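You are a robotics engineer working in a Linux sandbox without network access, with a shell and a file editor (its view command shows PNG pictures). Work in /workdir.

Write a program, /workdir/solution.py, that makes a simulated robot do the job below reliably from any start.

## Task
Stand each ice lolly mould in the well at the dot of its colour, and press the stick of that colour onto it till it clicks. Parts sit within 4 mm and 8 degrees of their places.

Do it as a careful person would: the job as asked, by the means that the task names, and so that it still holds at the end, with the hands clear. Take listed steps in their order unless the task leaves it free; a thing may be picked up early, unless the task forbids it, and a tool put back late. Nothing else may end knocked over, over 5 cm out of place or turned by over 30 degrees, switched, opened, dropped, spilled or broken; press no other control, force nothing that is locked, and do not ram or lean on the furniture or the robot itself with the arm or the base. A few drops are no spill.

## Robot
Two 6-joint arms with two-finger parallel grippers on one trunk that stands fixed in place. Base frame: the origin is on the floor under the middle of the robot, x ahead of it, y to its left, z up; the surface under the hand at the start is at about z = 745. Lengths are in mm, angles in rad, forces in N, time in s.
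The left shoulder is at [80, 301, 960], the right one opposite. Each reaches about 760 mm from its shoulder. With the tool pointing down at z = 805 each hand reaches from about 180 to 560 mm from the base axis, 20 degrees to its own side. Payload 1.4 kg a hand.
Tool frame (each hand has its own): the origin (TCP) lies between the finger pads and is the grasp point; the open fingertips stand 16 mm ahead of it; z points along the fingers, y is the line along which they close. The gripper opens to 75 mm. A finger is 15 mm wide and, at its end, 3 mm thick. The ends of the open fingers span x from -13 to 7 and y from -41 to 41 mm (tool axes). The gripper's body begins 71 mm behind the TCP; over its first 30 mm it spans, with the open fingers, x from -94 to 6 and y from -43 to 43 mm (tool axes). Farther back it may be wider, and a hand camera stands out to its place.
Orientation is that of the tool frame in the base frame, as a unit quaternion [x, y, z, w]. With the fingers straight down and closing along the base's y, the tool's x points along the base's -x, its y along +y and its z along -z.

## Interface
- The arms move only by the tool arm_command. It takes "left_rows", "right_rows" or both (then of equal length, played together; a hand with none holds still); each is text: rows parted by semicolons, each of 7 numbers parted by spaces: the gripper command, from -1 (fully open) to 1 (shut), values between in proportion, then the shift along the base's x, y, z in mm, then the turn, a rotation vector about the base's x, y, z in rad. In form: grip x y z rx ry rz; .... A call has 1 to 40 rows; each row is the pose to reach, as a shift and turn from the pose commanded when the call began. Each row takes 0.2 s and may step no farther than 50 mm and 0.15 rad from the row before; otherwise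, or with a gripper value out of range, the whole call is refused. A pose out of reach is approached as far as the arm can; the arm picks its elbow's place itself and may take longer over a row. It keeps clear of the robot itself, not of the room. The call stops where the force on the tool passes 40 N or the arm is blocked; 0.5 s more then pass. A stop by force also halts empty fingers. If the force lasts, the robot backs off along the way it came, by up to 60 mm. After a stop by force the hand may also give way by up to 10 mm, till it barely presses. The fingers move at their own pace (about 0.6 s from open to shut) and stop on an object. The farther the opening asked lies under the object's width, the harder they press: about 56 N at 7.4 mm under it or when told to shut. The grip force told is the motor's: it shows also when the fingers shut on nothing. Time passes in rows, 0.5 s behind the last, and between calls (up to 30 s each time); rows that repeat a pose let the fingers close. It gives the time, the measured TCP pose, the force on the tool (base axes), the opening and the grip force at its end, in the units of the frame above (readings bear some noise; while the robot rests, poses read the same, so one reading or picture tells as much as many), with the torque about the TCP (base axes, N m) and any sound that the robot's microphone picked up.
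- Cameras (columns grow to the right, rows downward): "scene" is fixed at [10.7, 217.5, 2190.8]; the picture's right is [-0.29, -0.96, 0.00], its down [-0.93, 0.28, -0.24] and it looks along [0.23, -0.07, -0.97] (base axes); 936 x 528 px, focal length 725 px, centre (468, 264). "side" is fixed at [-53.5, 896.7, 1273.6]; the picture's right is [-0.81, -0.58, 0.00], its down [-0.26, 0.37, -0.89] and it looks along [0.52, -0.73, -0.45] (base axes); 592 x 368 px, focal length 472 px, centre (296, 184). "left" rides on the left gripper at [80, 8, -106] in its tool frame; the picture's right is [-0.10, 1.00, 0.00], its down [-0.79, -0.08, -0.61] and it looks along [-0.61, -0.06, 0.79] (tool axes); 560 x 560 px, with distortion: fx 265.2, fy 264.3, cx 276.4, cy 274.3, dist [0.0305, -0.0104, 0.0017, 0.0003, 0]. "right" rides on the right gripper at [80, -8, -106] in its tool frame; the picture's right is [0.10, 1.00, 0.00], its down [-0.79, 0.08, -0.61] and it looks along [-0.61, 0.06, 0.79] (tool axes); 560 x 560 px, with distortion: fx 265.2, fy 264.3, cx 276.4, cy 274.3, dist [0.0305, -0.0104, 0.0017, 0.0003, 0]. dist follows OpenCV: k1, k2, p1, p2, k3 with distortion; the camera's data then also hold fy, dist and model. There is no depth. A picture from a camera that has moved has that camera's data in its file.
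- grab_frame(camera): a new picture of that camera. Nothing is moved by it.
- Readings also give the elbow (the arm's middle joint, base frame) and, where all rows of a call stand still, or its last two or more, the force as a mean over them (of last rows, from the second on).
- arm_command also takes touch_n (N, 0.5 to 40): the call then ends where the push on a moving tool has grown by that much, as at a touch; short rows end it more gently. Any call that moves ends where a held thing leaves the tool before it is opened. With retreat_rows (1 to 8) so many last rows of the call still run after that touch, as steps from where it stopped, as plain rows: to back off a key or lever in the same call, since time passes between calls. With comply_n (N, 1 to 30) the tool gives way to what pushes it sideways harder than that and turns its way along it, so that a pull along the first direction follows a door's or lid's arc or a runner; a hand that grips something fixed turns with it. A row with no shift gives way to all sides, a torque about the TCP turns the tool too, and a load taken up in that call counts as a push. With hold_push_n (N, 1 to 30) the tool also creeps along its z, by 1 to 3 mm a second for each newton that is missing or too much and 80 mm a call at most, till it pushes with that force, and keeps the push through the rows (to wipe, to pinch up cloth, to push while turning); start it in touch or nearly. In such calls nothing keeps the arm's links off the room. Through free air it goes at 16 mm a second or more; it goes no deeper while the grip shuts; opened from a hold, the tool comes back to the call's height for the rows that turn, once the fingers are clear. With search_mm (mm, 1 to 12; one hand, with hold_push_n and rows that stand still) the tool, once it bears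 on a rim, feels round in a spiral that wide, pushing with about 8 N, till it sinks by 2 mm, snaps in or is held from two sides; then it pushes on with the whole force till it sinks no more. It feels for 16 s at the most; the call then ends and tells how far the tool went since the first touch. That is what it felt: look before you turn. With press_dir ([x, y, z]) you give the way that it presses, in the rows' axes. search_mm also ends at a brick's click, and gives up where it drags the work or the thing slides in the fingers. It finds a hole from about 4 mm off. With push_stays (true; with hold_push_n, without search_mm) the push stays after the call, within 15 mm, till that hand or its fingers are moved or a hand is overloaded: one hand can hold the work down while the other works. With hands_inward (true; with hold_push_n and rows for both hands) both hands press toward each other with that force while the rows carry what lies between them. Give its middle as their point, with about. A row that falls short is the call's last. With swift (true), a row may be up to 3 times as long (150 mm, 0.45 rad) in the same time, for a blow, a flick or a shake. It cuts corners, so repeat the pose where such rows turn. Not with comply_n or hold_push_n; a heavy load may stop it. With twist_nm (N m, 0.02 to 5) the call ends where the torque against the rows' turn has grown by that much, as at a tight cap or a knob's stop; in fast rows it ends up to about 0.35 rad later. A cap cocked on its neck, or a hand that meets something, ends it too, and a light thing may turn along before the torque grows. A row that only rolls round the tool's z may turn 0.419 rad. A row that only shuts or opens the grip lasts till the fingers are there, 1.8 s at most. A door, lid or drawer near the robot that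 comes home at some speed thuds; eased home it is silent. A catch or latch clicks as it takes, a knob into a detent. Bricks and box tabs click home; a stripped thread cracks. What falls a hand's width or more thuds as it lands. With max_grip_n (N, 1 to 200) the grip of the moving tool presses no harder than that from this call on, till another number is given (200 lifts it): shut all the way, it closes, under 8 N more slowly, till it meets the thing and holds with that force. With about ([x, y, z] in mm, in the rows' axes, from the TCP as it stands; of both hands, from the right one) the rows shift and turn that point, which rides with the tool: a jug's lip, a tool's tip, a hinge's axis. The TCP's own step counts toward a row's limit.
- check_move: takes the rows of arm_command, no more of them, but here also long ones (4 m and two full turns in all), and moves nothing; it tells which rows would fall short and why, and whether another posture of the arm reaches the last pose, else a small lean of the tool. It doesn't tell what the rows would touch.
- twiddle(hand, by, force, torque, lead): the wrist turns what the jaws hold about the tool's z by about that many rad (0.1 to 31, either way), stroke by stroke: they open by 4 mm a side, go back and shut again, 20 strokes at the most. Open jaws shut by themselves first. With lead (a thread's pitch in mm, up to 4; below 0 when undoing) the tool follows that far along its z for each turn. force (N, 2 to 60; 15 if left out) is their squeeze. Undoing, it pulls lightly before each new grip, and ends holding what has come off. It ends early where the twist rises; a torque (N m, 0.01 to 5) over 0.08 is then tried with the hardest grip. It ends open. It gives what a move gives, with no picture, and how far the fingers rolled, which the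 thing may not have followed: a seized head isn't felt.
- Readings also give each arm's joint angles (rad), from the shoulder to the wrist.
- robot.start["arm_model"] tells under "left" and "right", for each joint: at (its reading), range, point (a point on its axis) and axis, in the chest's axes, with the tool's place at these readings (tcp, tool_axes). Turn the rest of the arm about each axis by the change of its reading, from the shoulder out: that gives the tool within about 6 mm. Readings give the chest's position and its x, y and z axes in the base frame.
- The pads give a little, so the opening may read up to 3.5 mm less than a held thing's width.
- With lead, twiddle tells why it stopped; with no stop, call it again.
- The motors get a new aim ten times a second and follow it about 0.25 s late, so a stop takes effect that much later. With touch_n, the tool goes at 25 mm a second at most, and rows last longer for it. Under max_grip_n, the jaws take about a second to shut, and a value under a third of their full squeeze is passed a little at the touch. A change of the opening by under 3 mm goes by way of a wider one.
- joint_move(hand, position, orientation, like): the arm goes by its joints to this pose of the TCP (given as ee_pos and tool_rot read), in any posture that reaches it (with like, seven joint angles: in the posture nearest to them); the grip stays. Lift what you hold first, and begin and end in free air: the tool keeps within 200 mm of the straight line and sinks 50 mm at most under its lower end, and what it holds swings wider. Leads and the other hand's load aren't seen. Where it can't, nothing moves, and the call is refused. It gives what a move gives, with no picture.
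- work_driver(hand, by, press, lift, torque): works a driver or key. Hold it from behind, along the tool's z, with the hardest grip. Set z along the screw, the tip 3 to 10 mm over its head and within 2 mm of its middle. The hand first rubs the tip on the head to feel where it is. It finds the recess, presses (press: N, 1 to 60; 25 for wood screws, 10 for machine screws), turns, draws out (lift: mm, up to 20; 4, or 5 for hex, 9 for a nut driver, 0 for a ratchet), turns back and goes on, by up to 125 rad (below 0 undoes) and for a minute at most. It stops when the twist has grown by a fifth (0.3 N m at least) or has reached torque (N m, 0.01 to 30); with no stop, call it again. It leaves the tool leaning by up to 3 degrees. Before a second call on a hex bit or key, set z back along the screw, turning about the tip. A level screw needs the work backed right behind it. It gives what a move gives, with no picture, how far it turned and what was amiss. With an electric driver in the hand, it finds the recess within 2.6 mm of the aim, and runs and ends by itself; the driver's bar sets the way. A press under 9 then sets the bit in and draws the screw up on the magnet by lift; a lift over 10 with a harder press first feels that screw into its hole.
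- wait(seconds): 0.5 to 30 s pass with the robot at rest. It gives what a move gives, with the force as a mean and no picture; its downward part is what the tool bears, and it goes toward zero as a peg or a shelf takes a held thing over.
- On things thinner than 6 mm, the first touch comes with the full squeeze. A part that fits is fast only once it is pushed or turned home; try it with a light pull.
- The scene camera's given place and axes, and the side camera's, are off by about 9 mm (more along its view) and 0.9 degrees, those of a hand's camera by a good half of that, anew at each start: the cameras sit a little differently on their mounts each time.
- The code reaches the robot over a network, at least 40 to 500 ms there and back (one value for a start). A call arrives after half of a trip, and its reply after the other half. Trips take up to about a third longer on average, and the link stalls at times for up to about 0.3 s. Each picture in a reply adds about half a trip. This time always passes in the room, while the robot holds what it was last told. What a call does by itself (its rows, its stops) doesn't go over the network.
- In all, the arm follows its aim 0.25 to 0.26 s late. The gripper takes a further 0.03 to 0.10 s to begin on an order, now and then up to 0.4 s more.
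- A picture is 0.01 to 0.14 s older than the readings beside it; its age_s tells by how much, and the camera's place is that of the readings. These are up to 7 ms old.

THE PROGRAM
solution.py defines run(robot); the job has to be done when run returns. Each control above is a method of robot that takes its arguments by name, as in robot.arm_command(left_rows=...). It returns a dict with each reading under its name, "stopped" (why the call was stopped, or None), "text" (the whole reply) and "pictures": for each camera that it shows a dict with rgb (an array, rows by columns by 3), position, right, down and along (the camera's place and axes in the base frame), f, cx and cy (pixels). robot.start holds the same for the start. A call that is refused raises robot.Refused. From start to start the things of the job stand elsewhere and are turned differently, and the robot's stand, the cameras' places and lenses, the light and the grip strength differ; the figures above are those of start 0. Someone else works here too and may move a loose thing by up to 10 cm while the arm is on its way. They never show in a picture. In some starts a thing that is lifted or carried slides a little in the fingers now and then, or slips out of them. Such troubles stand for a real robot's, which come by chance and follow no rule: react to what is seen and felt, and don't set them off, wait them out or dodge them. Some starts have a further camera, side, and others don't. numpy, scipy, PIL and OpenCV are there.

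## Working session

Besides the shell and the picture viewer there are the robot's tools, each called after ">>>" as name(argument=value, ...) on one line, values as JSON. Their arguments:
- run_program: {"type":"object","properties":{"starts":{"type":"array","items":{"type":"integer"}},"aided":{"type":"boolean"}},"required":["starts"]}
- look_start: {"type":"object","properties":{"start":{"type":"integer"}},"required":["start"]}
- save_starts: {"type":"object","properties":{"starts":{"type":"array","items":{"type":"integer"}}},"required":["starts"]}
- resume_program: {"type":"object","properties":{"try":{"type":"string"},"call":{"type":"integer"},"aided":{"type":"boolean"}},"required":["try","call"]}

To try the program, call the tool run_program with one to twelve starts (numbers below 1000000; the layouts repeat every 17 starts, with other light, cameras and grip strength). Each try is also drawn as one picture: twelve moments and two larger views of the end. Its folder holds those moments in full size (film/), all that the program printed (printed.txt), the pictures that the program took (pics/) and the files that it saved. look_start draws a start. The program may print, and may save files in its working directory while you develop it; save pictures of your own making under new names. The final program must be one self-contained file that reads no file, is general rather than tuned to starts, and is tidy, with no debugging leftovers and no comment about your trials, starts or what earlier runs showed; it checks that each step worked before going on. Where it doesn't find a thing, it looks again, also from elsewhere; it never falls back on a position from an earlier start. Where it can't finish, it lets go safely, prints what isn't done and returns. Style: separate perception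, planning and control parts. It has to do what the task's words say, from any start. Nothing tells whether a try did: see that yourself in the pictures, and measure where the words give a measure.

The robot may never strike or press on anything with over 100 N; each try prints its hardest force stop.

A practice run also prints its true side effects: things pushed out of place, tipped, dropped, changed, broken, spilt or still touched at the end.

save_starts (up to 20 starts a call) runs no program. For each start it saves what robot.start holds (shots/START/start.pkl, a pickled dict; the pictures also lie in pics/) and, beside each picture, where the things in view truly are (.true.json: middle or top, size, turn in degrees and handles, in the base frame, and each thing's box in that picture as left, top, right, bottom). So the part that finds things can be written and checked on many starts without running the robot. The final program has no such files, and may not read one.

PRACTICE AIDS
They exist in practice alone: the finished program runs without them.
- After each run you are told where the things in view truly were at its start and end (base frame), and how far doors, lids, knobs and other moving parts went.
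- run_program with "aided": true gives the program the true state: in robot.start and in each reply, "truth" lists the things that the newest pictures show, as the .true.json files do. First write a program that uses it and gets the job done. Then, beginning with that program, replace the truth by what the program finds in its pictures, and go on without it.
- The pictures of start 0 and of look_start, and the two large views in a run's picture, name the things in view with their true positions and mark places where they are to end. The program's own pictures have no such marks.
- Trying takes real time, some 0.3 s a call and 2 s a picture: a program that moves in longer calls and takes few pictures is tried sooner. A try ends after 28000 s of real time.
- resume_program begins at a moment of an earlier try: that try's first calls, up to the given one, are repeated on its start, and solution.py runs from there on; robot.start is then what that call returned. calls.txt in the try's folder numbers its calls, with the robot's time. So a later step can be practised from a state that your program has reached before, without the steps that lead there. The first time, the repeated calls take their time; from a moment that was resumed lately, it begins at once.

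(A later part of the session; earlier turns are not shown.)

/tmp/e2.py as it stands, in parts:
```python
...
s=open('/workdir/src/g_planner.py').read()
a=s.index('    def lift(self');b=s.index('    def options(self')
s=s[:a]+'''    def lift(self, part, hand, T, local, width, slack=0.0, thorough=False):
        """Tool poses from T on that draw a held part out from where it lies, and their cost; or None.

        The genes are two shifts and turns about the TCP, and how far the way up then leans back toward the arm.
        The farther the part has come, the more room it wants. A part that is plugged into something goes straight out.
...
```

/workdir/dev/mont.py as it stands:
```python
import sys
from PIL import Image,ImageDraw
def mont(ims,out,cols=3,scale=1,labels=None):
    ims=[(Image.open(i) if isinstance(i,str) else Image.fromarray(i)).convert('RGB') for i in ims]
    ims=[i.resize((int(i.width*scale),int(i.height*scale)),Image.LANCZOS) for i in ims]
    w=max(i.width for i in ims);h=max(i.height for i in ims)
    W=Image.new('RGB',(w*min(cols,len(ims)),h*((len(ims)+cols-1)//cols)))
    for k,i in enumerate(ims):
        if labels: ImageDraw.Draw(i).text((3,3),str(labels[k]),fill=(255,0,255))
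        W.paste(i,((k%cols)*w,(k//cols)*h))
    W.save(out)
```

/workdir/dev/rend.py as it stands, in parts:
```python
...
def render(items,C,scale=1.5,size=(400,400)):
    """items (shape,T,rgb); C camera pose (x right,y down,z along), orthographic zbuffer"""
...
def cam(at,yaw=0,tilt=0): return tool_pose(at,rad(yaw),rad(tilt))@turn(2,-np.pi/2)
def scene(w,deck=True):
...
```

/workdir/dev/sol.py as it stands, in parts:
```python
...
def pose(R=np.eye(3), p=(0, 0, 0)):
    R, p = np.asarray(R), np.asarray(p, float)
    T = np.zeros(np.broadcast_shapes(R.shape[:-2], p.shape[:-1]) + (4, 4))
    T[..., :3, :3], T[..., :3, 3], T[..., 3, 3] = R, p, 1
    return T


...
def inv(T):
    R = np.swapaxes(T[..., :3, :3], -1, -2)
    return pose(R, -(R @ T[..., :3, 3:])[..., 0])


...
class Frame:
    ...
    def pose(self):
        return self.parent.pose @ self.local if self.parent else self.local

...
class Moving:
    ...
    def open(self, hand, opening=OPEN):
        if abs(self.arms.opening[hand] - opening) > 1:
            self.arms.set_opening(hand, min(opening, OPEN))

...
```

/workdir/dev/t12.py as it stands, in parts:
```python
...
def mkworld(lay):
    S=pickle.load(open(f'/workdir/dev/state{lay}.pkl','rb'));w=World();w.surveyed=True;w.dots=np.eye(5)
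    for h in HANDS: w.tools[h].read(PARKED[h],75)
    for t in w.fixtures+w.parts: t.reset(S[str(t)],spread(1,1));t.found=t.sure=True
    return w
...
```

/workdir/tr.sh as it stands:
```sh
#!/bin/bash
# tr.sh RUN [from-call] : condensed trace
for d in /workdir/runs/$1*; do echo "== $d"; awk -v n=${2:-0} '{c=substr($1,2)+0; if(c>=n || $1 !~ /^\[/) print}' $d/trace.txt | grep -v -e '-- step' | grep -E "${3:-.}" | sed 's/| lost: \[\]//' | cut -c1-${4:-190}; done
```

View /workdir/runs/023_start35/film.png

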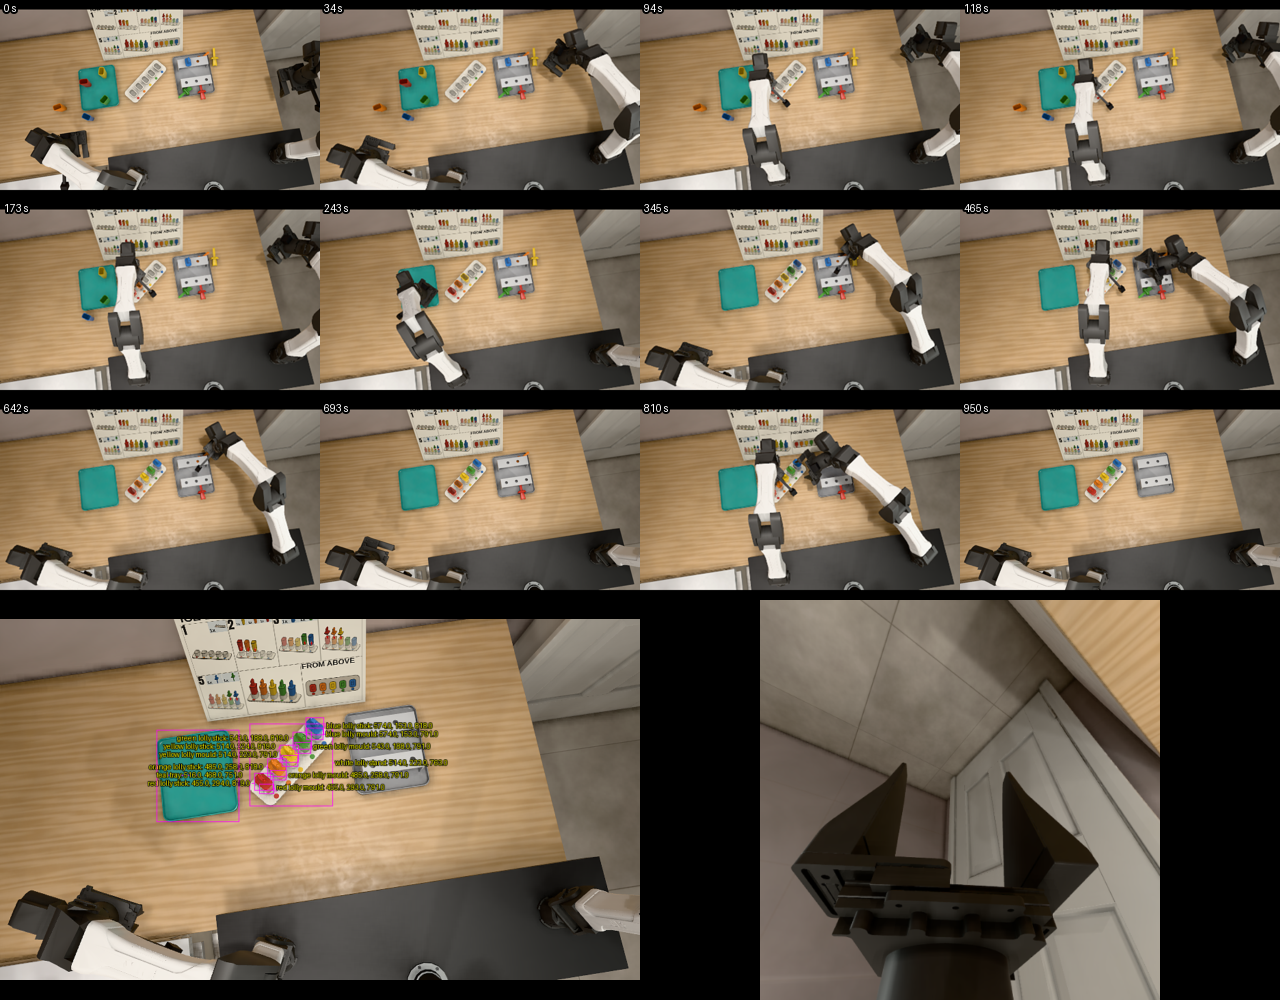

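```bash
cd /workdir; rm -f v/a.png; python3 - <<'E'
import sys
sys.path.insert(0,'dev')
from mont import mont
from PIL import Image
import numpy as np
ims=[]
for r,ns in (('022_start8',(403,410)),('022_start12',(345,351)),('022_start14',(513,519))):
    for n in ns:
        try: im=np.array(Image.open(f'runs/{r}/ov/{n:04d}.jpg'))
        except Exception as e: print(e);continue
        if im.shape[0]==840: top=im[:28,:560].copy();im=im[130:690,140:700].copy();im[:28]=top
        ims.append(im)
mont(ims,'v/a.png',3)
E
cat dev/rend.py | head -60; cat dev/t12.py; cat dump.py | head -30
```

```text
from viz import *
COL={'red':(220,30,30),'orange':(255,130,0),'yellow':(240,220,0),'green':(40,170,40),'blue':(40,100,255),None:(200,200,200)}
def render(items,C,scale=1.5,size=(400,400)):
    """items (shape,T,rgb); C camera pose (x right,y down,z along), orthographic zbuffer"""
    W,H=size;zb=np.full((H,W),1e9,np.float32);im=np.full((H,W,3),(120,95,60),np.uint8)
    for sh,T,col in items:
        M=inv(C)@T
        for b in sh.blocks:
            for tri in b.triangles:
                P=carry(M,tri);n=np.cross(P[1]-P[0],P[2]-P[0])
                if abs(n[2])<1e-6: continue
                q=P[:,:2]*scale+(W/2,H/2);lo=np.maximum(q.min(0).astype(int),0);hi=np.minimum(q.max(0).astype(int)+2,(W,H))
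                if (hi<=lo).any(): continue
                m=np.zeros((hi[1]-lo[1],hi[0]-lo[0]),np.uint8);cv2.fillConvexPoly(m,((q-lo)*16).astype(np.int32),1,8,4)
                X,Y=np.meshgrid((np.arange(lo[0],hi[0])-W/2)/scale,(np.arange(lo[1],hi[1])-H/2)/scale)
                Z=np.clip(P[0,2]-(n[0]*(X-P[0,0])+n[1]*(Y-P[0,1]))/n[2],P[:,2].min(),P[:,2].max())
                sub=zb[lo[1]:hi[1],lo[0]:hi[0]];k=(m>0)&(Z<sub);sub[k]=Z[k]
                n=unit(n)*np.sign(-n[2]);im[lo[1]:hi[1],lo[0]:hi[0]][k]=np.array(col)*(0.55+0.45*max(0,n@unit(np.array([-.3,-.4,-.85]))))
    return im
def cam(at,yaw=0,tilt=0): return tool_pose(at,rad(yaw),rad(tilt))@turn(2,-np.pi/2)
def scene(w,deck=True):
    it=[]
    for t in w.fixtures+w.parts:
        if not t.found: continue
        if t.kind=='rack' and not deck:
            class S: blocks=[b for b in t.shape.blocks if b.centre[2]<55]
            it.append((S,t.pose,(170,170,190)))
        else: it.append((t.shape,t.pose,COL[t.colour] if t.kind!='tray' else (0,150,140)))
    return it
def grip(h,T,gap): return [(s,U,(70,70,70)) for s,U,_ in gripper_bodies(h,T,gap)]
from viz import *
def mkworld(lay):
    S=pickle.load(open(f'/workdir/dev/state{lay}.pkl','rb'));w=World();w.surveyed=True;w.dots=np.eye(5)
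    for h in HANDS: w.tools[h].read(PARKED[h],75)
    for t in w.fixtures+w.parts: t.reset(S[str(t)],spread(1,1));t.found=t.sure=True
    return w
def desc(g):
    q=g['genes'];return 'h%d m%.0f'%(g['hold'],np.degrees(np.hypot(q[8],q[9])))
def simulate(w,P,t,p,aside=False):
    s=''
    for rep in range(3):
        h,g=p.hand,p.grasp;s+=f'{h[0]} {desc(g)} c{p.cost:.0f}';T=shift(z=74)@t.pose@g['pose']
        for k in range(4):
            w.tools[h].read(inverse(h,T)[0],g['width']-1);t.reset(inv(g['held']),spread(1,1),w.tools[h]);m=P.onward(t,h,aside);w.tools[h].read(PARKED[h],75)
            if m is None: return s+' STUCK'
            if isinstance(m,Seating): return s+f' S{m.cost:.0f}'
            if isinstance(m,Laying): t.reset(m.place,spread(1,1));s+=f' L{m.place[:2,3].round()} ';break
            h,g=OTHER[h],m.grasp;T=m.meeting@g['held'];s+=f' H{m.cost:.0f}'
        if aside: return s
        p=P.fetch(t)
        if not p: return s+' NONE'
    return s+' LOOP'
if __name__=='__main__':
  for lay in map(int,sys.argv[1:]):
    w=mkworld(lay);P=Planner(w);out=[];T0=time.time()
    for m in w.moulds.values():
        for t in P.in_the_way(m):
            p=P.fetch(t,0,True) or P.fetch(t,1,True);out.append(f'aside {t} '+(simulate(w,P,t,p,True) if p else 'NONE'))
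    for group in (w.moulds,w.sticks):
        todo=list(group.values())
        while todo:
            for e,t in itertools.product((0,1,2),todo):
                p=P.fetch(t,e)
                if p: break
            s=simulate(w,P,t,p) if p else 'NONE'
            if t.kind=='stick' or 'L' in s or 'N' in s or p.cost>5: out.append(f"{t.colour[0]}{t.kind[0]}{'!'*e}:{s}")
            todo.remove(t);f,l=w.seat(t);t.reset(l,spread(1,1),f)
    print(lay,' | '.join(out),f'{time.time()-T0:.0f}s',flush=True)
import json,glob,pickle,sys
for s in range(17):
    T={}
    for f in glob.glob(f'shots/{s}/pics/*.true.json'):
        for t in json.load(open(f))['things']: T[t['name']]=t
    d=pickle.load(open(f'shots/{s}/start.pkl','rb'))
    print('==',s,'L',d['left_ee_pos'],'R',d['right_ee_pos'],'chest',d['chest position'],list(d['pictures']), d['pictures']['scene']['position'])
    for n,t in sorted(T.items(),key=lambda x:x[0].split()[-1]):
        print('   ',n,t['centre'],t['size'],t['yaw'],t['tilt'],t['foot_top_z'],{k:v for k,v in t.items() if k not in('name','centre','size','yaw','tilt','foot_top_z','box')} or '')
```

View /workdir/v/a.png

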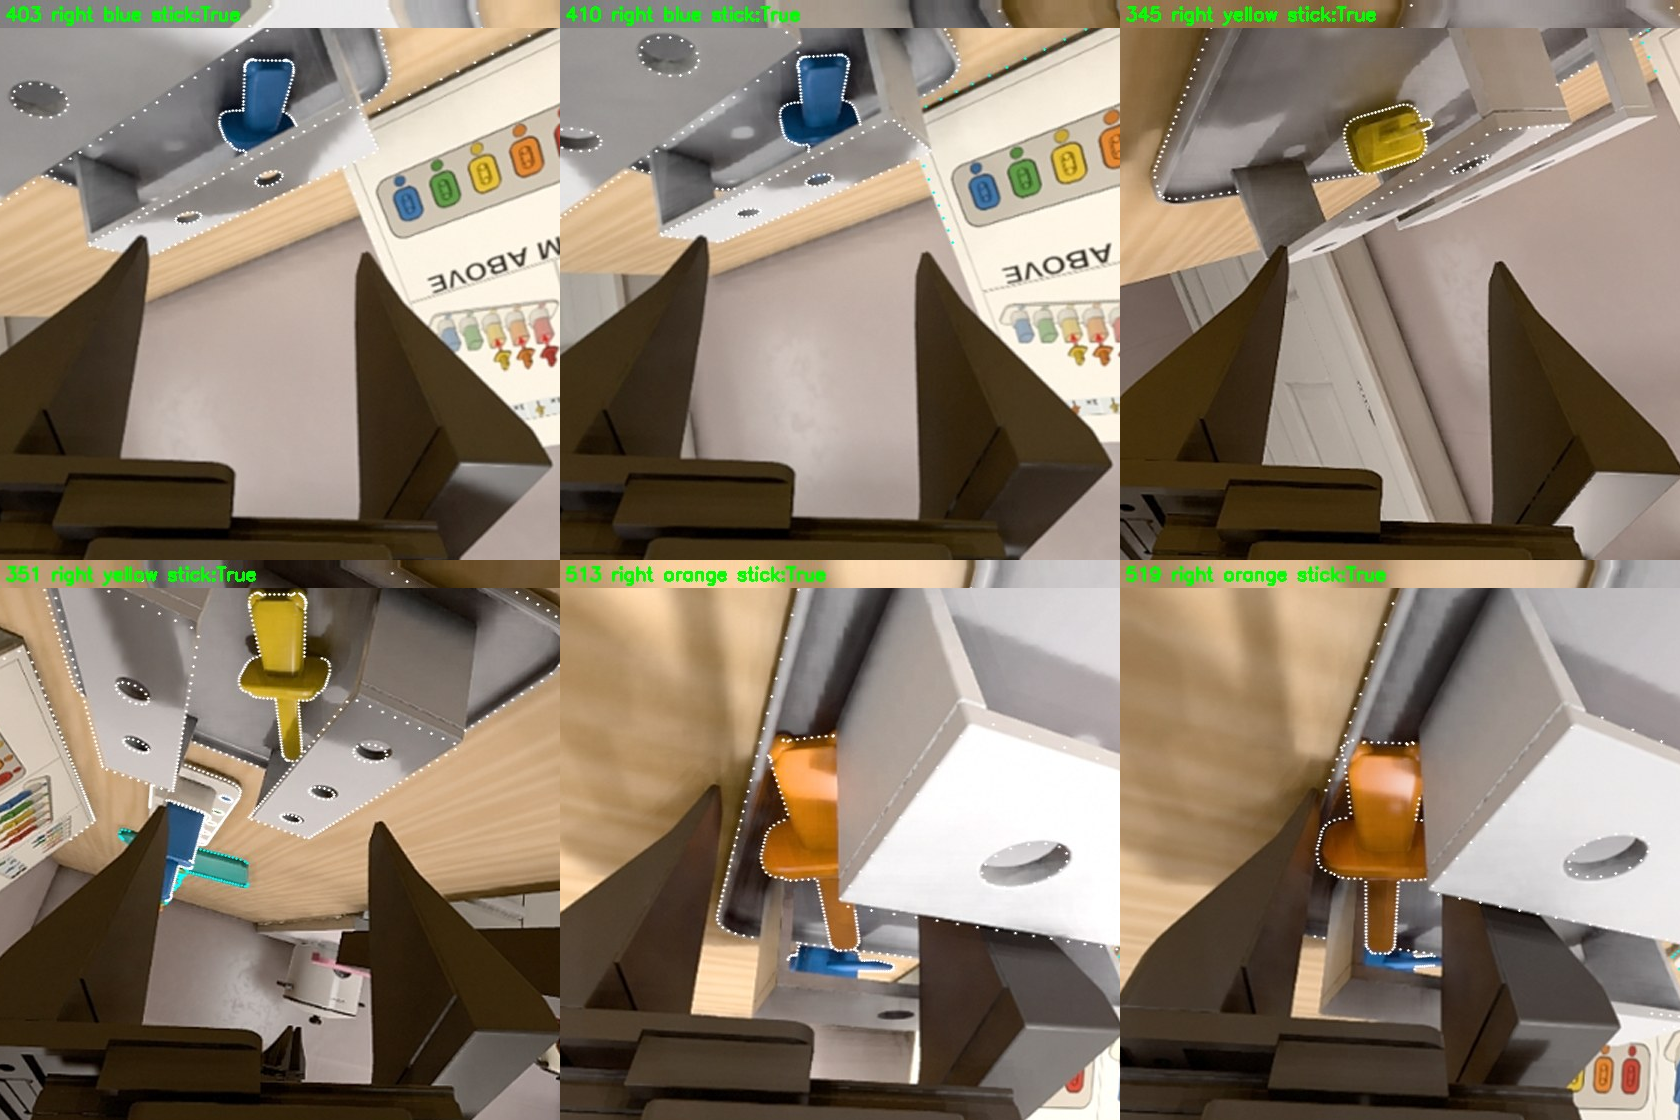

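```bash
cd /workdir/dev; export OMP_NUM_THREADS=1 OPENBLAS_NUM_THREADS=1; rm -f ../v/a.png; cat > t40.py <<'E'
from rend import *
from t12 import mkworld
from mont import mont
ims=[]
for lay in map(int,sys.argv[1:]):
    w=mkworld(lay);at=w.rack.pose[:3,3]+(25,0,0)
    a=render(scene(w,False),cam(at),1.15,(400,400));b=render(scene(w),cam(at),1.15,(400,400))
    im=(0.6*a+0.4*b).astype(np.uint8);cv2.putText(im,f'{lay} rack {w.rack.pose[:2,3].round()} {np.degrees(np.arctan2(w.rack.pose[1,0],w.rack.pose[0,0])):.0f}',(5,15),0,.5,(255,255,255),1)
    ims.append(im)
mont(ims,'/workdir/v/a.png',4)
E
python3 t40.py 2 4 8 12 13 14 15 16
```

```text
(no output)
```

View /workdir/v/a.png

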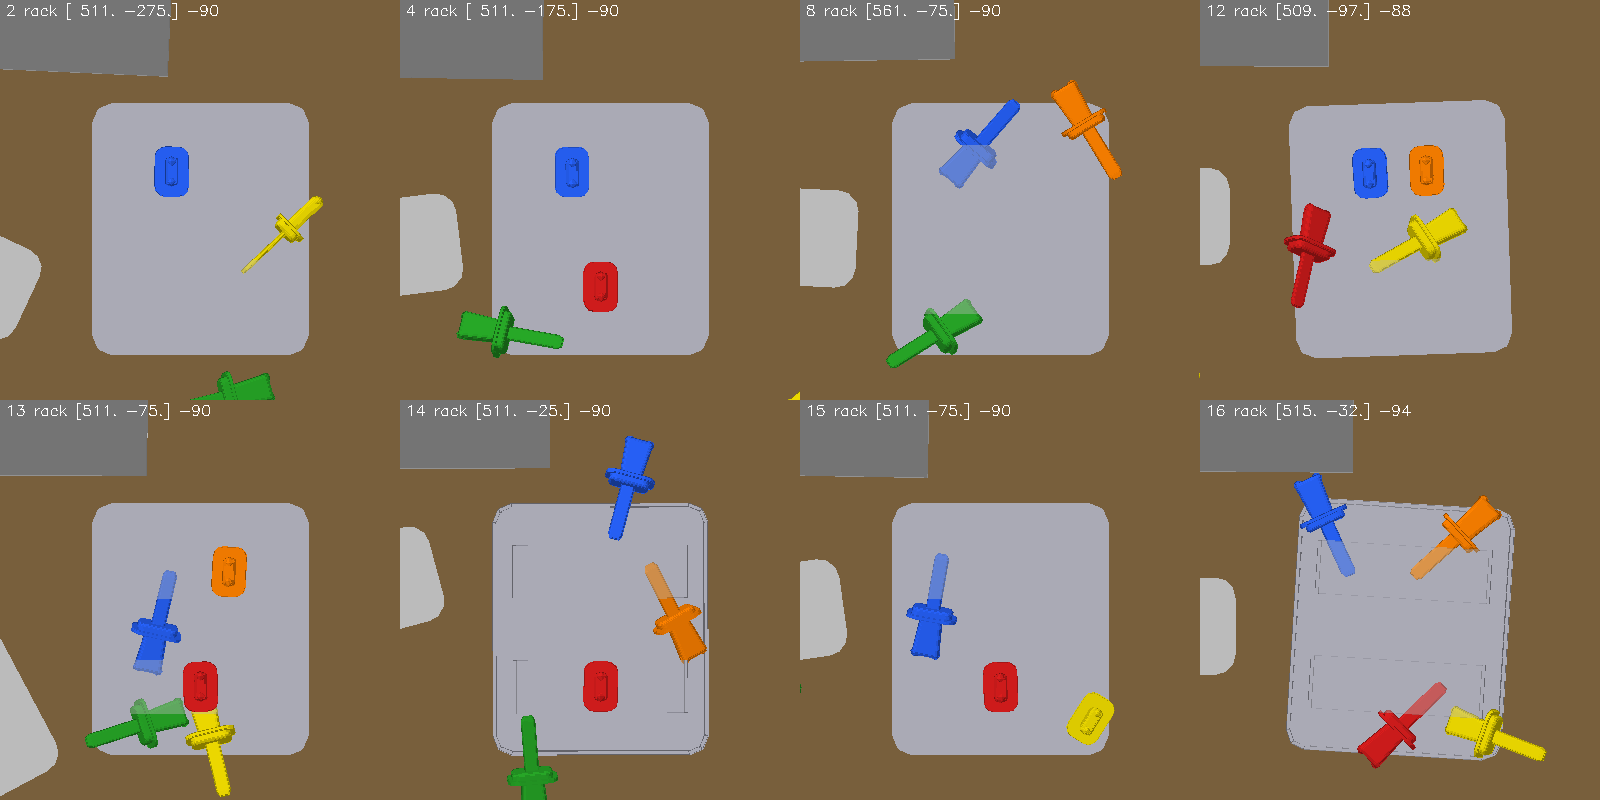

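```bash
cd /workdir; export OMP_NUM_THREADS=1 OPENBLAS_NUM_THREADS=1; for r in 021_start0 021_start2 021_start9 021_start10 022_start4 022_start5 022_start8 022_start12 022_start13 022_start14 022_start16; do echo == $r; grep -E "pick.*stick|Trouble.*stick|TROUBLE.*stick" runs/$r/trace.txt | cut -c1-120 | head -24; done 2>&1 | head -130
```

```text
== 021_start0
== 021_start2
[601 t1345 r2063] TROUBLE the green stick isn't seen where it was expected
== 021_start9
[364 t822 r1205] TROUBLE the blue stick isn't seen where it was expected
[375 t860 r1255] TROUBLE the blue stick isn't seen where it was expected
== 021_start10
== 022_start4
[342 t666 r1155] TROUBLE the fingers don't get round the orange stick
== 022_start5
== 022_start8
== 022_start12
== 022_start13
[374 t946 r1542] TROUBLE the fingers don't get round the blue stick
== 022_start14
[400 t798 r1407] TROUBLE the fingers don't get round the green stick
[429 t860 r1479] TROUBLE the green stick slipped out of the fingers
[466 t936 r1572] TROUBLE the fingers don't get round the green stick
[523 t1056 r1752] TROUBLE the orange stick slipped out of the fingers
[559 t1141 r1890] TROUBLE the fingers don't get round the orange stick
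[641 t1305 r2124] TROUBLE the fingers don't get round the blue stick
[653 t1328 r2153] TROUBLE the fingers don't get round the blue stick
[661 t1346 r2176] TROUBLE the fingers don't get round the blue stick
[669 t1365 r2201] TROUBLE the fingers don't get round the blue stick
== 022_start16
[448 t1057 r1726] TROUBLE the blue stick slipped out of the fingers
[501 t1193 r1919] TROUBLE the blue stick slipped out of the fingers
```

```bash
cd /workdir/dev; export OMP_NUM_THREADS=1 OPENBLAS_NUM_THREADS=1; cat tracer.py | head -150
```

```text
"""dev tracing: checkpoints, overlays, truth"""
import sys,pickle,time,os,glob,io
import numpy as np,cv2
from logged import Logged
np.set_printoptions(precision=1,suppress=True,linewidth=200)
class Tracer:
    def __init__(s,G,robot,n0=0):
        s.G=G;s.robot=Logged(robot);s.robot.n=n0;s.f=open('trace.txt','w');s.t0=time.time();s.k=0;s.truth={};s.sk=None
    def log(s,*a):
        r=s.sk.arms.reply if s.sk else {}
        print(f"[{s.robot.n} t{r.get('time_s',0):.0f} r{time.time()-s.t0:.0f}]",*a,file=s.f,flush=True)
    def shared(s):
        G=s.G;d={('shape',k):v for k,v in G['SHAPES'].items()};d['robot']=s.robot
        for k,v in G.items():
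            for kk,x in ([(None,v)] if not isinstance(v,dict) or k.startswith('__') else v.items()):
                for k3,y in ([(None,x)] if not isinstance(x,dict) else x.items()):
                    if isinstance(y,G['Shape']): d[('shp',k,kk,k3)]=y
        d.update({('cls',k):v for k,v in G.items() if isinstance(v,type) and getattr(v,'__module__','')==G['__name__']})
        return d
    def save(s,obj,tag=''):
        s.pickle(obj,f'ck{s.robot.n}.pkl')
        s.log('checkpoint',tag)
    def load(s,path):
        d=s.shared()
        class U(pickle.Unpickler):
            def persistent_load(p,k): return d[k]
        return U(open(path,'rb')).load()
    def overlay(s,view,w,seen,focus):
        G=s.G;im=(255*(view.rgb/255.)**.8).astype(np.uint8);z=1.5;im=cv2.resize(im,None,fx=z,fy=z,interpolation=cv2.INTER_CUBIC)
        for t in w.fixtures+w.parts:
            if not t.found: continue
            col={True:(255,255,255),False:(255,0,255),None:(0,255,255)}[seen.get(t)]
            for p in G['Edges'](view,t.shape,t.pose,t.colour,w.bodies(t)).pixels:
                if np.abs(p).max()<5000: cv2.circle(im,tuple(((p+.5)*z*8-4).astype(int)),6,col,-1,cv2.LINE_AA,3)
        cv2.putText(im,f'{s.robot.n} {view.camera} '+' '.join(f'{t}:{seen.get(t)}' for t in focus),(5,20),0,.6,(0,255,0),2)
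        os.makedirs('ov',exist_ok=True);cv2.imwrite(f'ov/{s.robot.n:04d}.jpg',im[...,::-1],[1,88])
    def dump(s,w,view,focus):
        os.makedirs('st',exist_ok=True);v=object.__new__(type(view));v.__dict__={k:x for k,x in view.__dict__.items() if k not in('smooth','hsv','wood','masked')};v.maps={}
        s.pickle((w,v,focus),f'st/{s.robot.n}.pkl')
    def pickle(s,obj,path):
        ids={id(v):k for k,v in s.shared().items()}
        class P(pickle.Pickler):
            def persistent_id(p,o): return ids.get(id(o))
        with open(path,'wb') as f: P(f).dump(obj)
    def install(s):
        G=s.G;W=G['World'];A=G['Arms'];S=G['Skills']
        ob=W.observe
        def observe(w,view,focus=()):
            s.dump(w,view,focus)
            before={t:(t.pose,t.local) for t in focus};cam=w.cameras[view.camera].pose
            seen=ob(w,view,focus);cam2=w.cameras[view.camera].pose;out=[]
            for t in focus:
                mm,a=G['apart'](G['inv'](cam)@before[t][0],G['inv'](cam2)@t.pose);out.append(f'{t}:{seen.get(t)} {mm:.1f}mm {np.degrees(a):.1f}d')
            if len(focus)==2 and focus[1].parent in w.tools.values():
                T={t['name'].replace(' lolly',''):t for t in s.robot.truth.values()};a,b=T.get(str(focus[0]).replace('stand','white stand')),T.get(str(focus[1]))
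                c=lambda t:G['carry'](t.pose,np.array([[0,0,{'stick':-9.,'mould':36,'stand':18}[t.kind]]]))[0]
                if a and b: out.append('relerr %s'%(c(focus[1])-c(focus[0])-np.subtract(b['centre'],a['centre'])))
            s.log('  look',view.camera,'; '.join(out),'| lost:',[str(t) for t,v in seen.items() if v is False]);s.overlay(view,w,seen,focus);return seen
        W.observe=observe
        ti=A.take_in
        def take_in(a,r):
            ti(a,r)
            if r.get('stopped') or r.get('heard'): s.log('  !!',r.get('stopped'),r.get('heard'))
        A.take_in=take_in
        se=A.settle
        def settle(a,h,T,tol,*x,**k):
            e0=G['apart'](a.world.tools[h].pose,T)[0];n=s.robot.n;e=se(a,h,T,tol,*x,**k);s.log(f'  settle {e0:.1f}->{e:.1f} in {s.robot.n-n}');return e
        A.settle=settle
    def true(s,cam='scene'):
        r=s.robot.grab_frame(camera=cam)
        for t in r.get('truth') or []: s.truth[t['name']]=t
        return s.truth

def drive(G,robot,prepare=None):
    """runs the job with tracing; /workdir/dev/resume (path of a checkpoint, one per line, popped) resumes"""
    import traceback,json
    ck=None
    if robot.start.get('time_s',1)>0:
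        L=open('/workdir/dev/resume').read().split();open('/workdir/dev/resume','w').write(' '.join(L[1:]))
        run,n=L[0].split(':');ck=(glob.glob(f'/workdir/runs/{run}*')[0]+f'/ck{n}.pkl',int(n))
    tr=Tracer(G,robot,ck[1] if ck else 0);tr.install();J=G['Job'];S=G['Skills'];P=G['Planner']
    job=tr.load(ck[0]) if ck else J(tr.robot);tr.sk=job.skills;w=job.world
    if ck: tr.log('resumed',ck)
    elif prepare: prepare(job,tr)
    def true(part):
        for t in tr.robot.truth.values():
            if part.colour and part.colour in t['name'] and part.kind in t['name']: return f"true {t['centre']} tilt {t['tilt']}"
        return ''
    def d(g):
        q=g['genes'];return 'h%d ah%.0f mis%.0f/%.0f sp%.0f c%.1f'%(g['hold'],q[7],np.degrees(q[8]),np.degrees(q[9]),g['opening']-g['width'],g['cost'])
    def wrap(C,name,before=None,after=None):
        f=getattr(C,name)
        def g(o,*a,**k):
            if before: tr.log(before(*a,**k))
            r=f(o,*a,**k)
            if after and after(r,*a,**k): tr.log(after(r,*a,**k))
            return r
        setattr(C,name,g)
    def cen(p): return G['carry'](p.pose,np.array([[0,0,-9. if p.kind=='stick' else 36]]))[0].round(0)
    def tilt(T): return np.degrees(np.arccos(np.clip(T[2,2],-1,1)))
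    wrap(S,'pick',lambda p,pl:f'PICK {p} {pl.hand} {d(pl.grasp)} total {pl.cost:.1f} least {pl.least} tooltilt {180-tilt(p.pose@pl.grasp["pose"]):.0f} at {cen(p)} tilt {tilt(p.pose):.0f} {true(p)}')
    wrap(P,'adjust',None,lambda g,p,pl:'  adjusted '+(d(g) if g is not None else 'None'))
    wrap(S,'take',None,lambda r,p,h,g:f'  took gap {w.tools[h].gap} of {g["width"]} F {job.skills.arms.force(h)}')
    wrap(S,'hand_over',lambda p,h,m:f'HANDOVER {p} from {h} {d(m.grasp)} cost {m.cost:.1f}')
    wrap(S,'lay',lambda p,h,m:f'LAY {p} at {m.place[:3,3]}')
    wrap(S,'seat',lambda p,h,way:f'SEAT {p} {h} tooltilt {np.degrees(np.arccos(-np.linalg.inv(p.local)[2,2])):.0f}')
    wrap(P,'vantage',None,lambda r,*a:'  vantage '+(str(r[0])+str((G['forward'](*r)@G['MOUNTS'][r[0]])[:3,3]) if r else 'None'))
    wrap(S,'check',None,lambda r,p,h:f'  HOME {p} {np.array(w.off_seat(p))*(1,1,57)} {true(p)}')
    wrap(S,'search',lambda p:f'SEARCH {p}',lambda r,p:f'  found {p} {p.rating:.2f} at {cen(p)} tilt {tilt(p.pose):.0f} {true(p)}')
    wrap(S,'recheck',lambda p:f'RECHECK {p}',lambda r,p:f'  rechecked {p} {p.home}')
    wrap(S,'set_down',lambda p,h:f'SETDOWN {p}')
    wrap(G['World'],'find_fixture',None,lambda r,v,t:f'  FIXTURE {t} {t.sure} {t.centre}')
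    wrap(P,'lift',None,lambda r,*a:f'  lift {r and round(r[1],1)}' if len(a)>6 else None)
    wrap(S,'examine',lambda p,h:f'EXAMINE {p}',lambda r,p,h:f'  examined {p.rating:.2f}')
    wrap(G['World'],'find_held',None,lambda r,v,p,h:f'  find_held {p.rating:.2f}')
    wrap(S,'survey',None,lambda r:'SURVEY '+' '.join(f'{p.colour[0]}{p.kind[0]}{getattr(p,"rating",0):.2f}' for p in w.parts)+str([str(f) for f in w.fixtures if not f.sure]))
    wrap(G['Arms'],'push',None,lambda r,h,T,f,**k:f'   push {-f[2]:.0f} F {job.skills.arms.force(h)} off {np.array(w.off_seat(w.held(h)[0]))*(1,1,57) if w.held(h) else 0}')
    gl=S.glide
    def glide(o,h,*p,**k):
        gl(o,h,*p,**k)
        for q in w.held(h):
            if w.off_seat(q)[0]<8: tr.log(f'   glide F {job.skills.arms.force(h)} off {np.array(w.off_seat(q))*(1,1,57)}')
    S.glide=glide
    st=J.step
    def step(j):
        tr.pickle(j,f'ck{tr.robot.n}.pkl');r=j.skills.arms.reply
        tr.log('-- step')
        if os.path.exists('/workdir/dev/stop') or os.path.exists('stop') or r.get('time_s',0)>1500: return False
        try: return st(j)
        except G['Trouble'] as e: tr.log('TROUBLE',e);raise
        except robot.Refused as e: tr.log('REFUSED',e);raise
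    J.step=step
    try: job.run()
    except Exception: tr.log(traceback.format_exc());raise
    import resource;tr.log('END cpu',round(time.process_time()),'rss',resource.getrusage(0).ru_maxrss//1024,[str(p) for p in w.parts if not p.home])

def layout(robot):
    T={t['name']:t for t in robot.start['truth']};best=[]
    for k in range(17):
        S=pickle.load(open(f'/workdir/dev/state{k}.pkl','rb'))
        best.append(sum(np.linalg.norm(S[n.replace(' lolly','')][:2,3]-t['centre'][:2]) for n,t in T.items() if 'lolly m' in n or 'lolly sti' in n))
    return int(np.argmin(best))
def only(job,tr):
    cs=eval(open('/workdir/dev/only').read()).get(layout(tr.robot),'roygb')
    for p in job.world.parts:
        if p.colour[0] not in cs: job.tries[p]=job.PATIENCE
```

```bash
cd /workdir; for r in 021_start0 021_start2 021_start9 021_start10 022_start4 022_start5 022_start8 022_start12 022_start13 022_start14 022_start16; do echo == $r; grep -E "PICK.*stick" runs/$r/trace.txt | awk '{print $1,$5,$7,$8,$9,$10,$11,"tot",$14,"least",$16,"tt",$18}' | tr '\n' ';' ; echo; done; ./tr.sh 022_start14 500 "" 150 | sed -n 1,60p
```

```text
== 021_start0
[172 red right h5 ah6 mis10/-6 sp26 tot 7.2 least 1.5 tt 7;[224 orange left h0 ah5 mis7/-0 sp18 tot 2.9 least 1.5 tt 36;[261 yellow right h4 ah4 mis2/-1 sp16 tot 6.1 least 1.5 tt 19;[311 green right h5 ah3 mis1/-0 sp15 tot 6.5 least 1.5 tt 5;[360 blue left h0 ah3 mis4/-0 sp18 tot 2.3 least 1.5 tt 30;
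== 021_start2
[157 orange right h5 ah4 mis-8/1 sp15 tot 8.2 least 1.5 tt 43;[211 green left h5 ah4 mis-1/1 sp14 tot 7.6 least 1.5 tt 43;[258 red right h5 ah2 mis1/-0 sp13 tot 6.7 least 1.5 tt 2;[308 blue right h0 ah4 mis-1/1 sp17 tot 0.9 least 1.5 tt 13;[368 yellow right h0 ah9 mis-9/10 sp19 tot 11.8 least 1.5 tt 10;[431 blue right h0 ah4 mis-2/-1 sp16 tot 1.4 least 1.5 tt 23;[441 blue right h0 ah5 mis-5/10 sp19 tot 2.2 least 1.5 tt 27;[515 yellow left h4 ah5 mis1/0 sp14 tot 1.8 least 1.5 tt 31;[599 green left h4 ah5 mis-3/0 sp14 tot 1.7 least 1.5 tt 28;
== 021_start9
[201 red left h0 ah6 mis4/0 sp15 tot 1.5 least 1.5 tt 20;[231 orange right h5 ah11 mis-1/2 sp12 tot 7.6 least 1.5 tt 41;[251 orange right h5 ah6 mis-0/-0 sp16 tot 6.6 least 1.5 tt 28;[302 yellow right h5 ah3 mis1/-0 sp16 tot 6.7 least 1.5 tt 10;[360 blue right h5 ah6 mis-5/-2 sp16 tot 7.0 least 1.5 tt 32;[373 blue right h5 ah7 mis-4/-2 sp15 tot 6.8 least 1.5 tt 33;[384 blue right h5 ah6 mis-5/0 sp14 tot 6.6 least 1.5 tt 33;[432 green left h3 ah11 mis19/-4 sp21 tot 13.1 least 1.5 tt 34;
== 021_start10
[162 red right h5 ah5 mis2/-1 sp16 tot 6.2 least 1.5 tt 19;[210 orange left h0 ah8 mis20/0 sp22 tot 5.4 least 1.5 tt 49;[247 yellow right h5 ah3 mis1/0 sp15 tot 6.7 least 1.5 tt 8;[299 green right h5 ah3 mis1/2 sp15 tot 7.1 least 1.5 tt 5;[351 blue left h0 ah7 mis17/-0 sp23 tot 3.4 least 1.5 tt 31;
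== 022_start4
[159 red right h0 ah7 mis-3/-1 sp17 tot 1.6 least 1.5 tt 28;[191 yellow right h5 ah2 mis-0/-0 sp15 tot 6.2 least 1.5 tt 6;[238 green right h4 ah7 mis-17/2 sp16 tot 8.1 least 1.5 tt 58;[284 blue left h0 ah9 mis26/-3 sp25 tot 6.7 least 1.5 tt 52;[331 orange right h6 ah12 mis-31/-12 sp17 tot 19.3 least 1.5 tt 49;[352 orange right h6 ah10 mis-32/-8 sp16 tot 22.8 least 1.5 tt 48;
== 022_start5
[184 red left h0 ah6 mis8/-2 sp18 tot 1.9 least 1.5 tt 20;[216 orange right h5 ah4 mis-1/0 sp13 tot 5.8 least 1.5 tt 4;[263 yellow left h0 ah6 mis-13/2 sp20 tot 4.4 least 1.5 tt 42;[300 green right h5 ah6 mis4/1 sp15 tot 6.8 least 1.5 tt 20;[352 blue right h1 ah12 mis-6/4 sp15 tot 13.1 least 1.5 tt 36;[373 blue right h5 ah3 mis0/0 sp13 tot 6.1 least 1.5 tt 15;
== 022_start8
[180 red right h5 ah3 mis0/-1 sp14 tot 5.8 least 1.5 tt 1;[232 orange right h5 ah11 mis-3/0 sp12 tot 7.7 least 1.5 tt 45;[280 yellow right h5 ah3 mis0/1 sp14 tot 6.0 least 1.5 tt 1;[329 green right h4 ah6 mis-5/-1 sp15 tot 7.3 least 1.5 tt 64;
== 022_start12
[176 red right h4 ah8 mis-2/0 sp14 tot 7.1 least 1.5 tt 65;[220 orange left h0 ah7 mis18/-6 sp23 tot 4.9 least 1.5 tt 46;[253 green left h0 ah6 mis-2/0 sp15 tot 2.0 least 1.5 tt 44;[288 blue left h0 ah7 mis16/-3 sp22 tot 3.6 least 1.5 tt 38;
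== 022_start13
[179 red left h0 ah5 mis0/0 sp17 tot 2.9 least 1.5 tt 36;[216 orange left h0 ah6 mis15/-4 sp23 tot 4.9 least 1.5 tt 44;[252 yellow right h5 ah3 mis0/-1 sp15 tot 6.2 least 1.5 tt 11;[308 green right h5 ah5 mis3/1 sp16 tot 6.6 least 1.5 tt 12;[361 blue right h5 ah8 mis3/-6 sp32 tot 12.3 least 0.5 tt 40;[383 blue right h6 ah12 mis-10/-1 sp10 tot 16.5 least 0.5 tt 16;
== 022_start14
[303 red left h0 ah3 mis4/-1 sp18 tot 1.5 least 1.5 tt 16;[336 yellow right h5 ah4 mis1/2 sp16 tot 5.7 least 1.5 tt 1;[389 green right h5 ah7 mis0/1 sp16 tot 6.4 least 1.5 tt 35;[409 green right h5 ah11 mis-2/1 sp12 tot 8.2 least 1.5 tt 7;[438 green right h5 ah10 mis-5/17 sp21 tot 8.3 least 1.5 tt 12;[502 orange right h2 ah7 mis0/13 sp27 tot 13.2 least 1.5 tt 16;[532 orange right h2 ah12 mis0/2 sp11 tot 16.5 least 1.5 tt 38;[615 blue right h5 ah5 mis-1/-1 sp17 tot 6.9 least 1.5 tt 35;
== 022_start16
[128 green left h5 ah1 mis-1/-0 sp14 tot 0.9 least 1.5 tt 25;[193 yellow right h5 ah3 mis0/0 sp14 tot 6.2 least 1.5 tt 7;[240 green right h5 ah4 mis-0/-1 sp15 tot 5.7 least 1.5 tt 18;[290 red right h1 ah10 mis4/1 sp22 tot 11.3 least 1.5 tt 11;[313 red right h5 ah4 mis-4/0 sp16 tot 6.0 least 1.5 tt 6;[359 orange right h1 ah12 mis-11/5 sp17 tot 16.0 least 1.5 tt 17;[382 orange right h5 ah4 mis-3/0 sp17 tot 5.9 least 1.5 tt 10;[431 blue left h2 ah12 mis17/-4 sp18 tot 17.5 least 0.5 tt 32;[465 blue left h5 ah3 mis1/-0 sp13 tot 9.9 least 1.5 tt 9;[484 blue right h5 ah3 mis4/-1 sp16 tot 6.2 least 1.5 tt 15;[509 blue right h5 ah2 mis-0/0 sp15 tot 5.8 least 1.5 tt 3;
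== /workdir/runs/022_start14
[501 t1007 r1681]   look left green mould:True 2.1mm 0.6d; green stick:True 2.3mm 0.6d 
[502 t1007 r1683]   look right green mould:None 0.3mm 0.4d; green stick:True 0.7mm 0.6d 
[502 t1007 r1683]   HOME green stick [0.2 0.4 0.1] true [543.0, 195.0, 818.0] tilt 0
[502 t1007 r1686] PICK orange stick right h2 ah7 mis0/13 sp27 c12.0 total 13.2 least 1.5 tooltilt 16 at [535. -84. 766.] tilt 106 true [527.0, -87.0, 
[506 t1022 r1701]   look right orange stick:True 2.9mm 0.6d 
[506 t1022 r1701]   adjusted h2 ah7 mis0/13 sp27 c3.2
[508 t1024 r1705]   look right orange stick:True 1.3mm 0.2d 
[511 t1028 r1709]   settle 5.0->3.1 in 3
[513 t1029 r1712]   look right orange stick:True 1.6mm 0.3d 
[517 t1034 r1719]   settle 6.5->3.1 in 4
[518 t1040 r1728]   took gap 44.3 of 42.9 F [-2.7 -1.2  0.8]
[519 t1040 r1730]   look right orange stick:True 4.5mm 3.9d 
[519 t1040 r1731]   lift 1.8
[523 t1056 r1752] TROUBLE the orange stick slipped out of the fingers
[523 t1056 r1752] SEARCH orange stick
[525 t1061 r1758]   look scene  | lost: ['rack']
[525 t1061 r1758]   FIXTURE rack True [530.8 -40.7 775. ]
[526 t1061 r1760]   look side  
[526 t1061 r1762]   vantage right[ 468.5 -259.2  831. ]
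[529 t1070 r1773]   look right orange stick:True 4.6mm 13.3d 
[529 t1070 r1777]   vantage right[484.9 -26.  948.4]
[532 t1081 r1788]   look right orange stick:True 3.1mm 1.9d 
[532 t1081 r1791]   found orange stick 1.17 at [ 550. -104.  764.] tilt 106 true [543.0, -107.0, 766.0] tilt 106
[532 t1081 r1793] PICK orange stick right h2 ah12 mis0/2 sp11 c13.3 total 16.5 least 1.5 tooltilt 38 at [ 550. -104.  764.] tilt 106 true [543.0, -107
[534 t1090 r1803]   look right orange stick:True 2.3mm 1.1d 
[534 t1090 r1803]   adjusted h2 ah11 mis-2/2 sp12 c4.4
[536 t1092 r1807]   look right orange stick:True 0.9mm 0.9d 
[539 t1096 r1811]   settle 5.8->4.7 in 3
[541 t1098 r1815]   look right orange stick:True 0.4mm 0.3d 
[545 t1103 r1822]   settle 6.6->3.4 in 4
[546 t1104 r1825]   took gap 42.3 of 42.9 F [-2.5 -1.6  1.3]
[547 t1104 r1826]   look right orange stick:True 1.8mm 3.5d 
[547 t1104 r1828]   lift 12.9
[550 t1120 r1855]   look right orange stick:True 0.9mm 1.4d 
[550 t1120 r1855] HANDOVER orange stick from right h1 ah4 mis0/-0 sp20 c7.1 cost 10.5
[555 t1135 r1880]   look left orange stick:True 0.9mm 1.8d | lost: ['rack']
[557 t1137 r1885]   look left orange stick:True 1.7mm 0.4d 
[559 t1141 r1890] TROUBLE the fingers don't get round the orange stick
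[563 t1153 r1907]   look scene  | lost: ['rack', 'blue stick']
[563 t1153 r1907]   FIXTURE rack True [457.5 -83.3 775. ]
[564 t1153 r1910]   look side  | lost: ['blue stick']
[564 t1153 r1910] HANDOVER orange stick from right h0 ah5 mis0/0 sp20 c4.5 cost 8.3
[570 t1173 r1937]   look left orange stick:True 4.9mm 0.5d 
[572 t1174 r1941]   look left orange stick:True 1.5mm 0.3d 
[577 t1182 r1949]   settle 5.1->2.2 in 4
[578 t1182 r1951]   took gap 11.0 of 10.6 F [ 1.  -0.1 -0.2]
[584 t1200 r1978]   look left orange stick:True 2.4mm 1.0d 
[584 t1200 r1978] SEAT orange stick left tooltilt 36
[585 t1205 r1985]   vantage right[555.5  40.3 900.7]
[588 t1213 r1999]   look left orange mould:True 3.2mm 0.4d; orange stick:True 2.9mm 1.2d; relerr [ 0.4  0.7 -0.1] 
[589 t1213 r2001]   look right orange mould:True 5.0mm 0.6d; orange stick:True 4.7mm 0.5d; relerr [0.4 0.6 0.1] 
[590 t1216 r2005]    glide F [0.6 1.3 0. ] off [ 3.8 29.5  1.1]
[591 t1216 r2007]   look left orange mould:True 1.1mm 0.2d; orange stick:True 2.0mm 0.6d; relerr [ 1.8  0.3 -1.1] 
[592 t1216 r2010]   look right orange mould:True 0.2mm 0.1d; orange stick:True 2.6mm 0.6d; relerr [-0.5 -0.2 -0. ] 
[595 t1221 r2018]   settle 3.6->1.7 in 3
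[596 t1222 r2021]    push -0 F [-0.9 -0.7  3. ] off [ 1.7 26.5  0.9]
[597 t1224 r2024]    push 2 F [-0.6  0.3  3.7] off [ 1.1 19.   0.7]
[598 t1226 r2027]    push 5 F [-0.2  0.3  6.4] off [ 0.2 11.3  0.7]
[599 t1227 r2030]    push 6 F [-1.3 -0.1  9. ] off [0.4 4.1 0.7]
```

```bash
cd /workdir/dev; export OMP_NUM_THREADS=1 OPENBLAS_NUM_THREADS=1; cat > t41.py <<'E'
from t12 import *
for lay in range(17):
    w=mkworld(lay);o=[]
    for t in w.sticks.values():
        L=inv(w.rack.pose)@t.pose;tilt=np.degrees(np.arccos(L[2,2]));roll=np.degrees(np.arctan2(abs(L[2,1]),abs(L[2,0])))
        o.append('%s(%4.0f,%4.0f,%2.0f t%3.0f r%2.0f)'%(t.colour[0],*L[:3,3],tilt,roll))
    print('%2d'%lay,w.rack.pose[:2,3].round(),' '.join(o))
E
python3 t41.py; grep -n "def resting_poses" -A16 ../src/c_vision.py; cat viz.py | head -20
```

```text
 0 [518. -25.] r( -42, -80,19 t106 r 2) o(  22,  51,66 t  1 r11) y(  47, -80,25 t109 r70) g( -10,-180,14 t108 r 5) b( -28,  50,66 t  2 r65)
 1 [511. -25.] r(  25,-100,18 t 93 r 2) o(  52,  73,18 t108 r 4) y( 124,  67,14 t107 r10) g( -54, -86,18 t107 r 1) b( -25,  50,66 t  2 r54)
 2 [ 511. -275.] r(  37,-194,14 t 77 r 0) o( 258,  98,15 t106 r 1) y(  77,   0,25 t 94 r90) g(  26,-146,15 t102 r 3) b( -25,  50,66 t  0 r89)
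 3 [508. -88.] r(  -1, -49,66 t  1 r 5) o(   3,  88,18 t107 r 6) y(  27, -86,18 t107 r 2) g(-206,  45,15 t106 r 3) b(-118,  47,15 t106 r 2)
 4 [ 511. -175.] r(   0, -50,66 t  1 r 3) o(  67, 270,14 t107 r 2) y( 193,-171,14 t106 r 3) g( -86, -89,21 t103 r18) b( -25,  50,66 t  2 r57)
 5 [511. -75.] r(  -0, -50,66 t  1 r17) o( 268,  16,14 t106 r 1) y(  67, -20,66 t  6 r 8) g( -60, -17,19 t106 r17) b( -49, 108,23 t 76 r 2)
 6 [511. -25.] r(  -3, -81,18 t108 r 1) o(  86,  49,66 t  6 r61) y(  80, -12,22 t109 r24) g( -71, -91,19 t 93 r 9) b( -40,  71,18 t108 r10)
 7 [510.  23.] r( -71,-139,14 t108 r 2) o( 170, 206,14 t106 r 3) y( 114,   1,15 t 79 r 2) g( -69, -85,19 t 92 r 2) b( -81,  99,22 t102 r21)
 8 [561. -75.] r(  91,-190,15 t106 r 5) o(  73,  92,19 t 92 r 0) y( 201,-151,15 t105 r 1) g( -53, -89,20 t107 r13) b( -21,  70,19 t105 r 3)
 9 [511. -75.] r(  -0, -50,66 t  1 r 5) o( 112,  86,15 t106 r 2) y(  -4,-264,14 t106 r 0) g( -84,  -5,24 t107 r36) b(  14,  84,18 t108 r 1)
10 [ 511. -125.] r(   1, -75,18 t108 r 2) o(  25,  50,66 t  1 r46) y( 154,-184,15 t106 r 1) g( -69,-138,15 t104 r 7) b( -84,  48,66 t  5 r38)
11 [511. -25.] r(   7, -14,19 t106 r43) o(  89,  51,67 t  3 r31) y( -54,-198,15 t105 r 1) g(-157,-242,14 t106 r 1) b( -92,  18,20 t118 r 1)
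12 [509. -97.] r( -80, -14,22 t109 r31) o(  25,  50,66 t  1 r10) y(  20, -10,18 t107 r15) g(-327,-139,21 t 71 r83) b( -25,  50,66 t  2 r35)
13 [511. -75.] r(   0, -50,66 t  0 r43) o(  25,  50,66 t  0 r65) y(   9, -94,19 t106 r 0) g( -49, -82,19 t105 r 0) b( -38,  -1,19 t104 r 3)
14 [511. -25.] r(   0, -50,66 t  1 r47) o(  66,   8,19 t103 r12) y( 250,-101,14 t106 r 1) g( -60,-128,15 t106 r 3) b(  26, 130,15 t106 r 1)
15 [511. -75.] r(   0, -50,66 t  1 r75) o( -11, 266,14 t107 r 1) y(  78, -78,66 t  5 r37) g(-205, -35,29 t126 r79) b( -60,  12,19 t103 r 2)
16 [515. -32.] r(   3, -87,19 t 92 r 4) o(  47,  86,19 t 91 r 1) y(  82, -86,19 t106 r 6) g(-198, -28,47 t157 r48) b( -72,  92,19 t 92 r 3)
367:def resting_poses(shape, attitudes):
368-    """Poses at the origin for each (tilt, roll, height of the lowest point) and every 15 degrees of yaw."""
369-    poses = []
370-    for tilt, roll, lowest in attitudes:
371-        T = turn(1, rad(tilt)) @ turn(2, rad(roll))
372-        T[2, 3] = TABLE_Z + lowest - carry(T, shape.corners)[:, 2].min()
373-        poses.append(turn(2, rad(np.arange(0, 360 if tilt % 180 else 180, 15))) @ T)
374-    return np.concatenate(poses)
375-
376-
377-def rate_poses(view, feature, inside, outside, poses):
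378-    """For each pose, how much better the inside points show a feature than the outside points."""
379-    image = cv2.blur(np.where(view.masked, np.float32(0.4), view.feature(feature)), (3, 3))
380-    scores = []
381-    for some in np.array_split(poses, len(poses) // 4000 + 1):
382-        pixels = view.project(carry(some, np.vstack([inside, outside])))[0].astype(np.float32)
383-        values = cv2.remap(image, pixels[..., 0], pixels[..., 1], cv2.INTER_LINEAR, borderValue=0.4)
import sys,pickle,time
sys.path.insert(0,'/workdir/dev')
from sol import *
from mont import mont
np.set_printoptions(precision=2,suppress=True,linewidth=170)
def true_pose(t):
    n=t['name'];T=pose(p=t['centre'])@turn(2,rad(t['yaw']))
    if 'stick' in n: return T@shift(z=9)
    if 'leaflet' in n: return T@shift(0,-t['size'][1]/2,-t['size'][2]/2)
    return T@shift(z=-t['size'][2]/2)
def shape_of(n):
    for k,s in(('mould',MOULD_SHAPE),('stick',STICK_SHAPE),('stand',STAND_SHAPE),('teal',TRAY_SHAPE),('grey',RACK_SHAPE),('leaflet',LEAFLET_SHAPE)):
        if k in n: return s
def truth(s):
    import glob,json
    T={}
    for k in (s%17,s%17+17):
      for f in glob.glob(f'/workdir/shots/{k}/pics/*.true.json'):
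        for t in json.load(open(f))['things']: T[t['name']]=t
    return T
```

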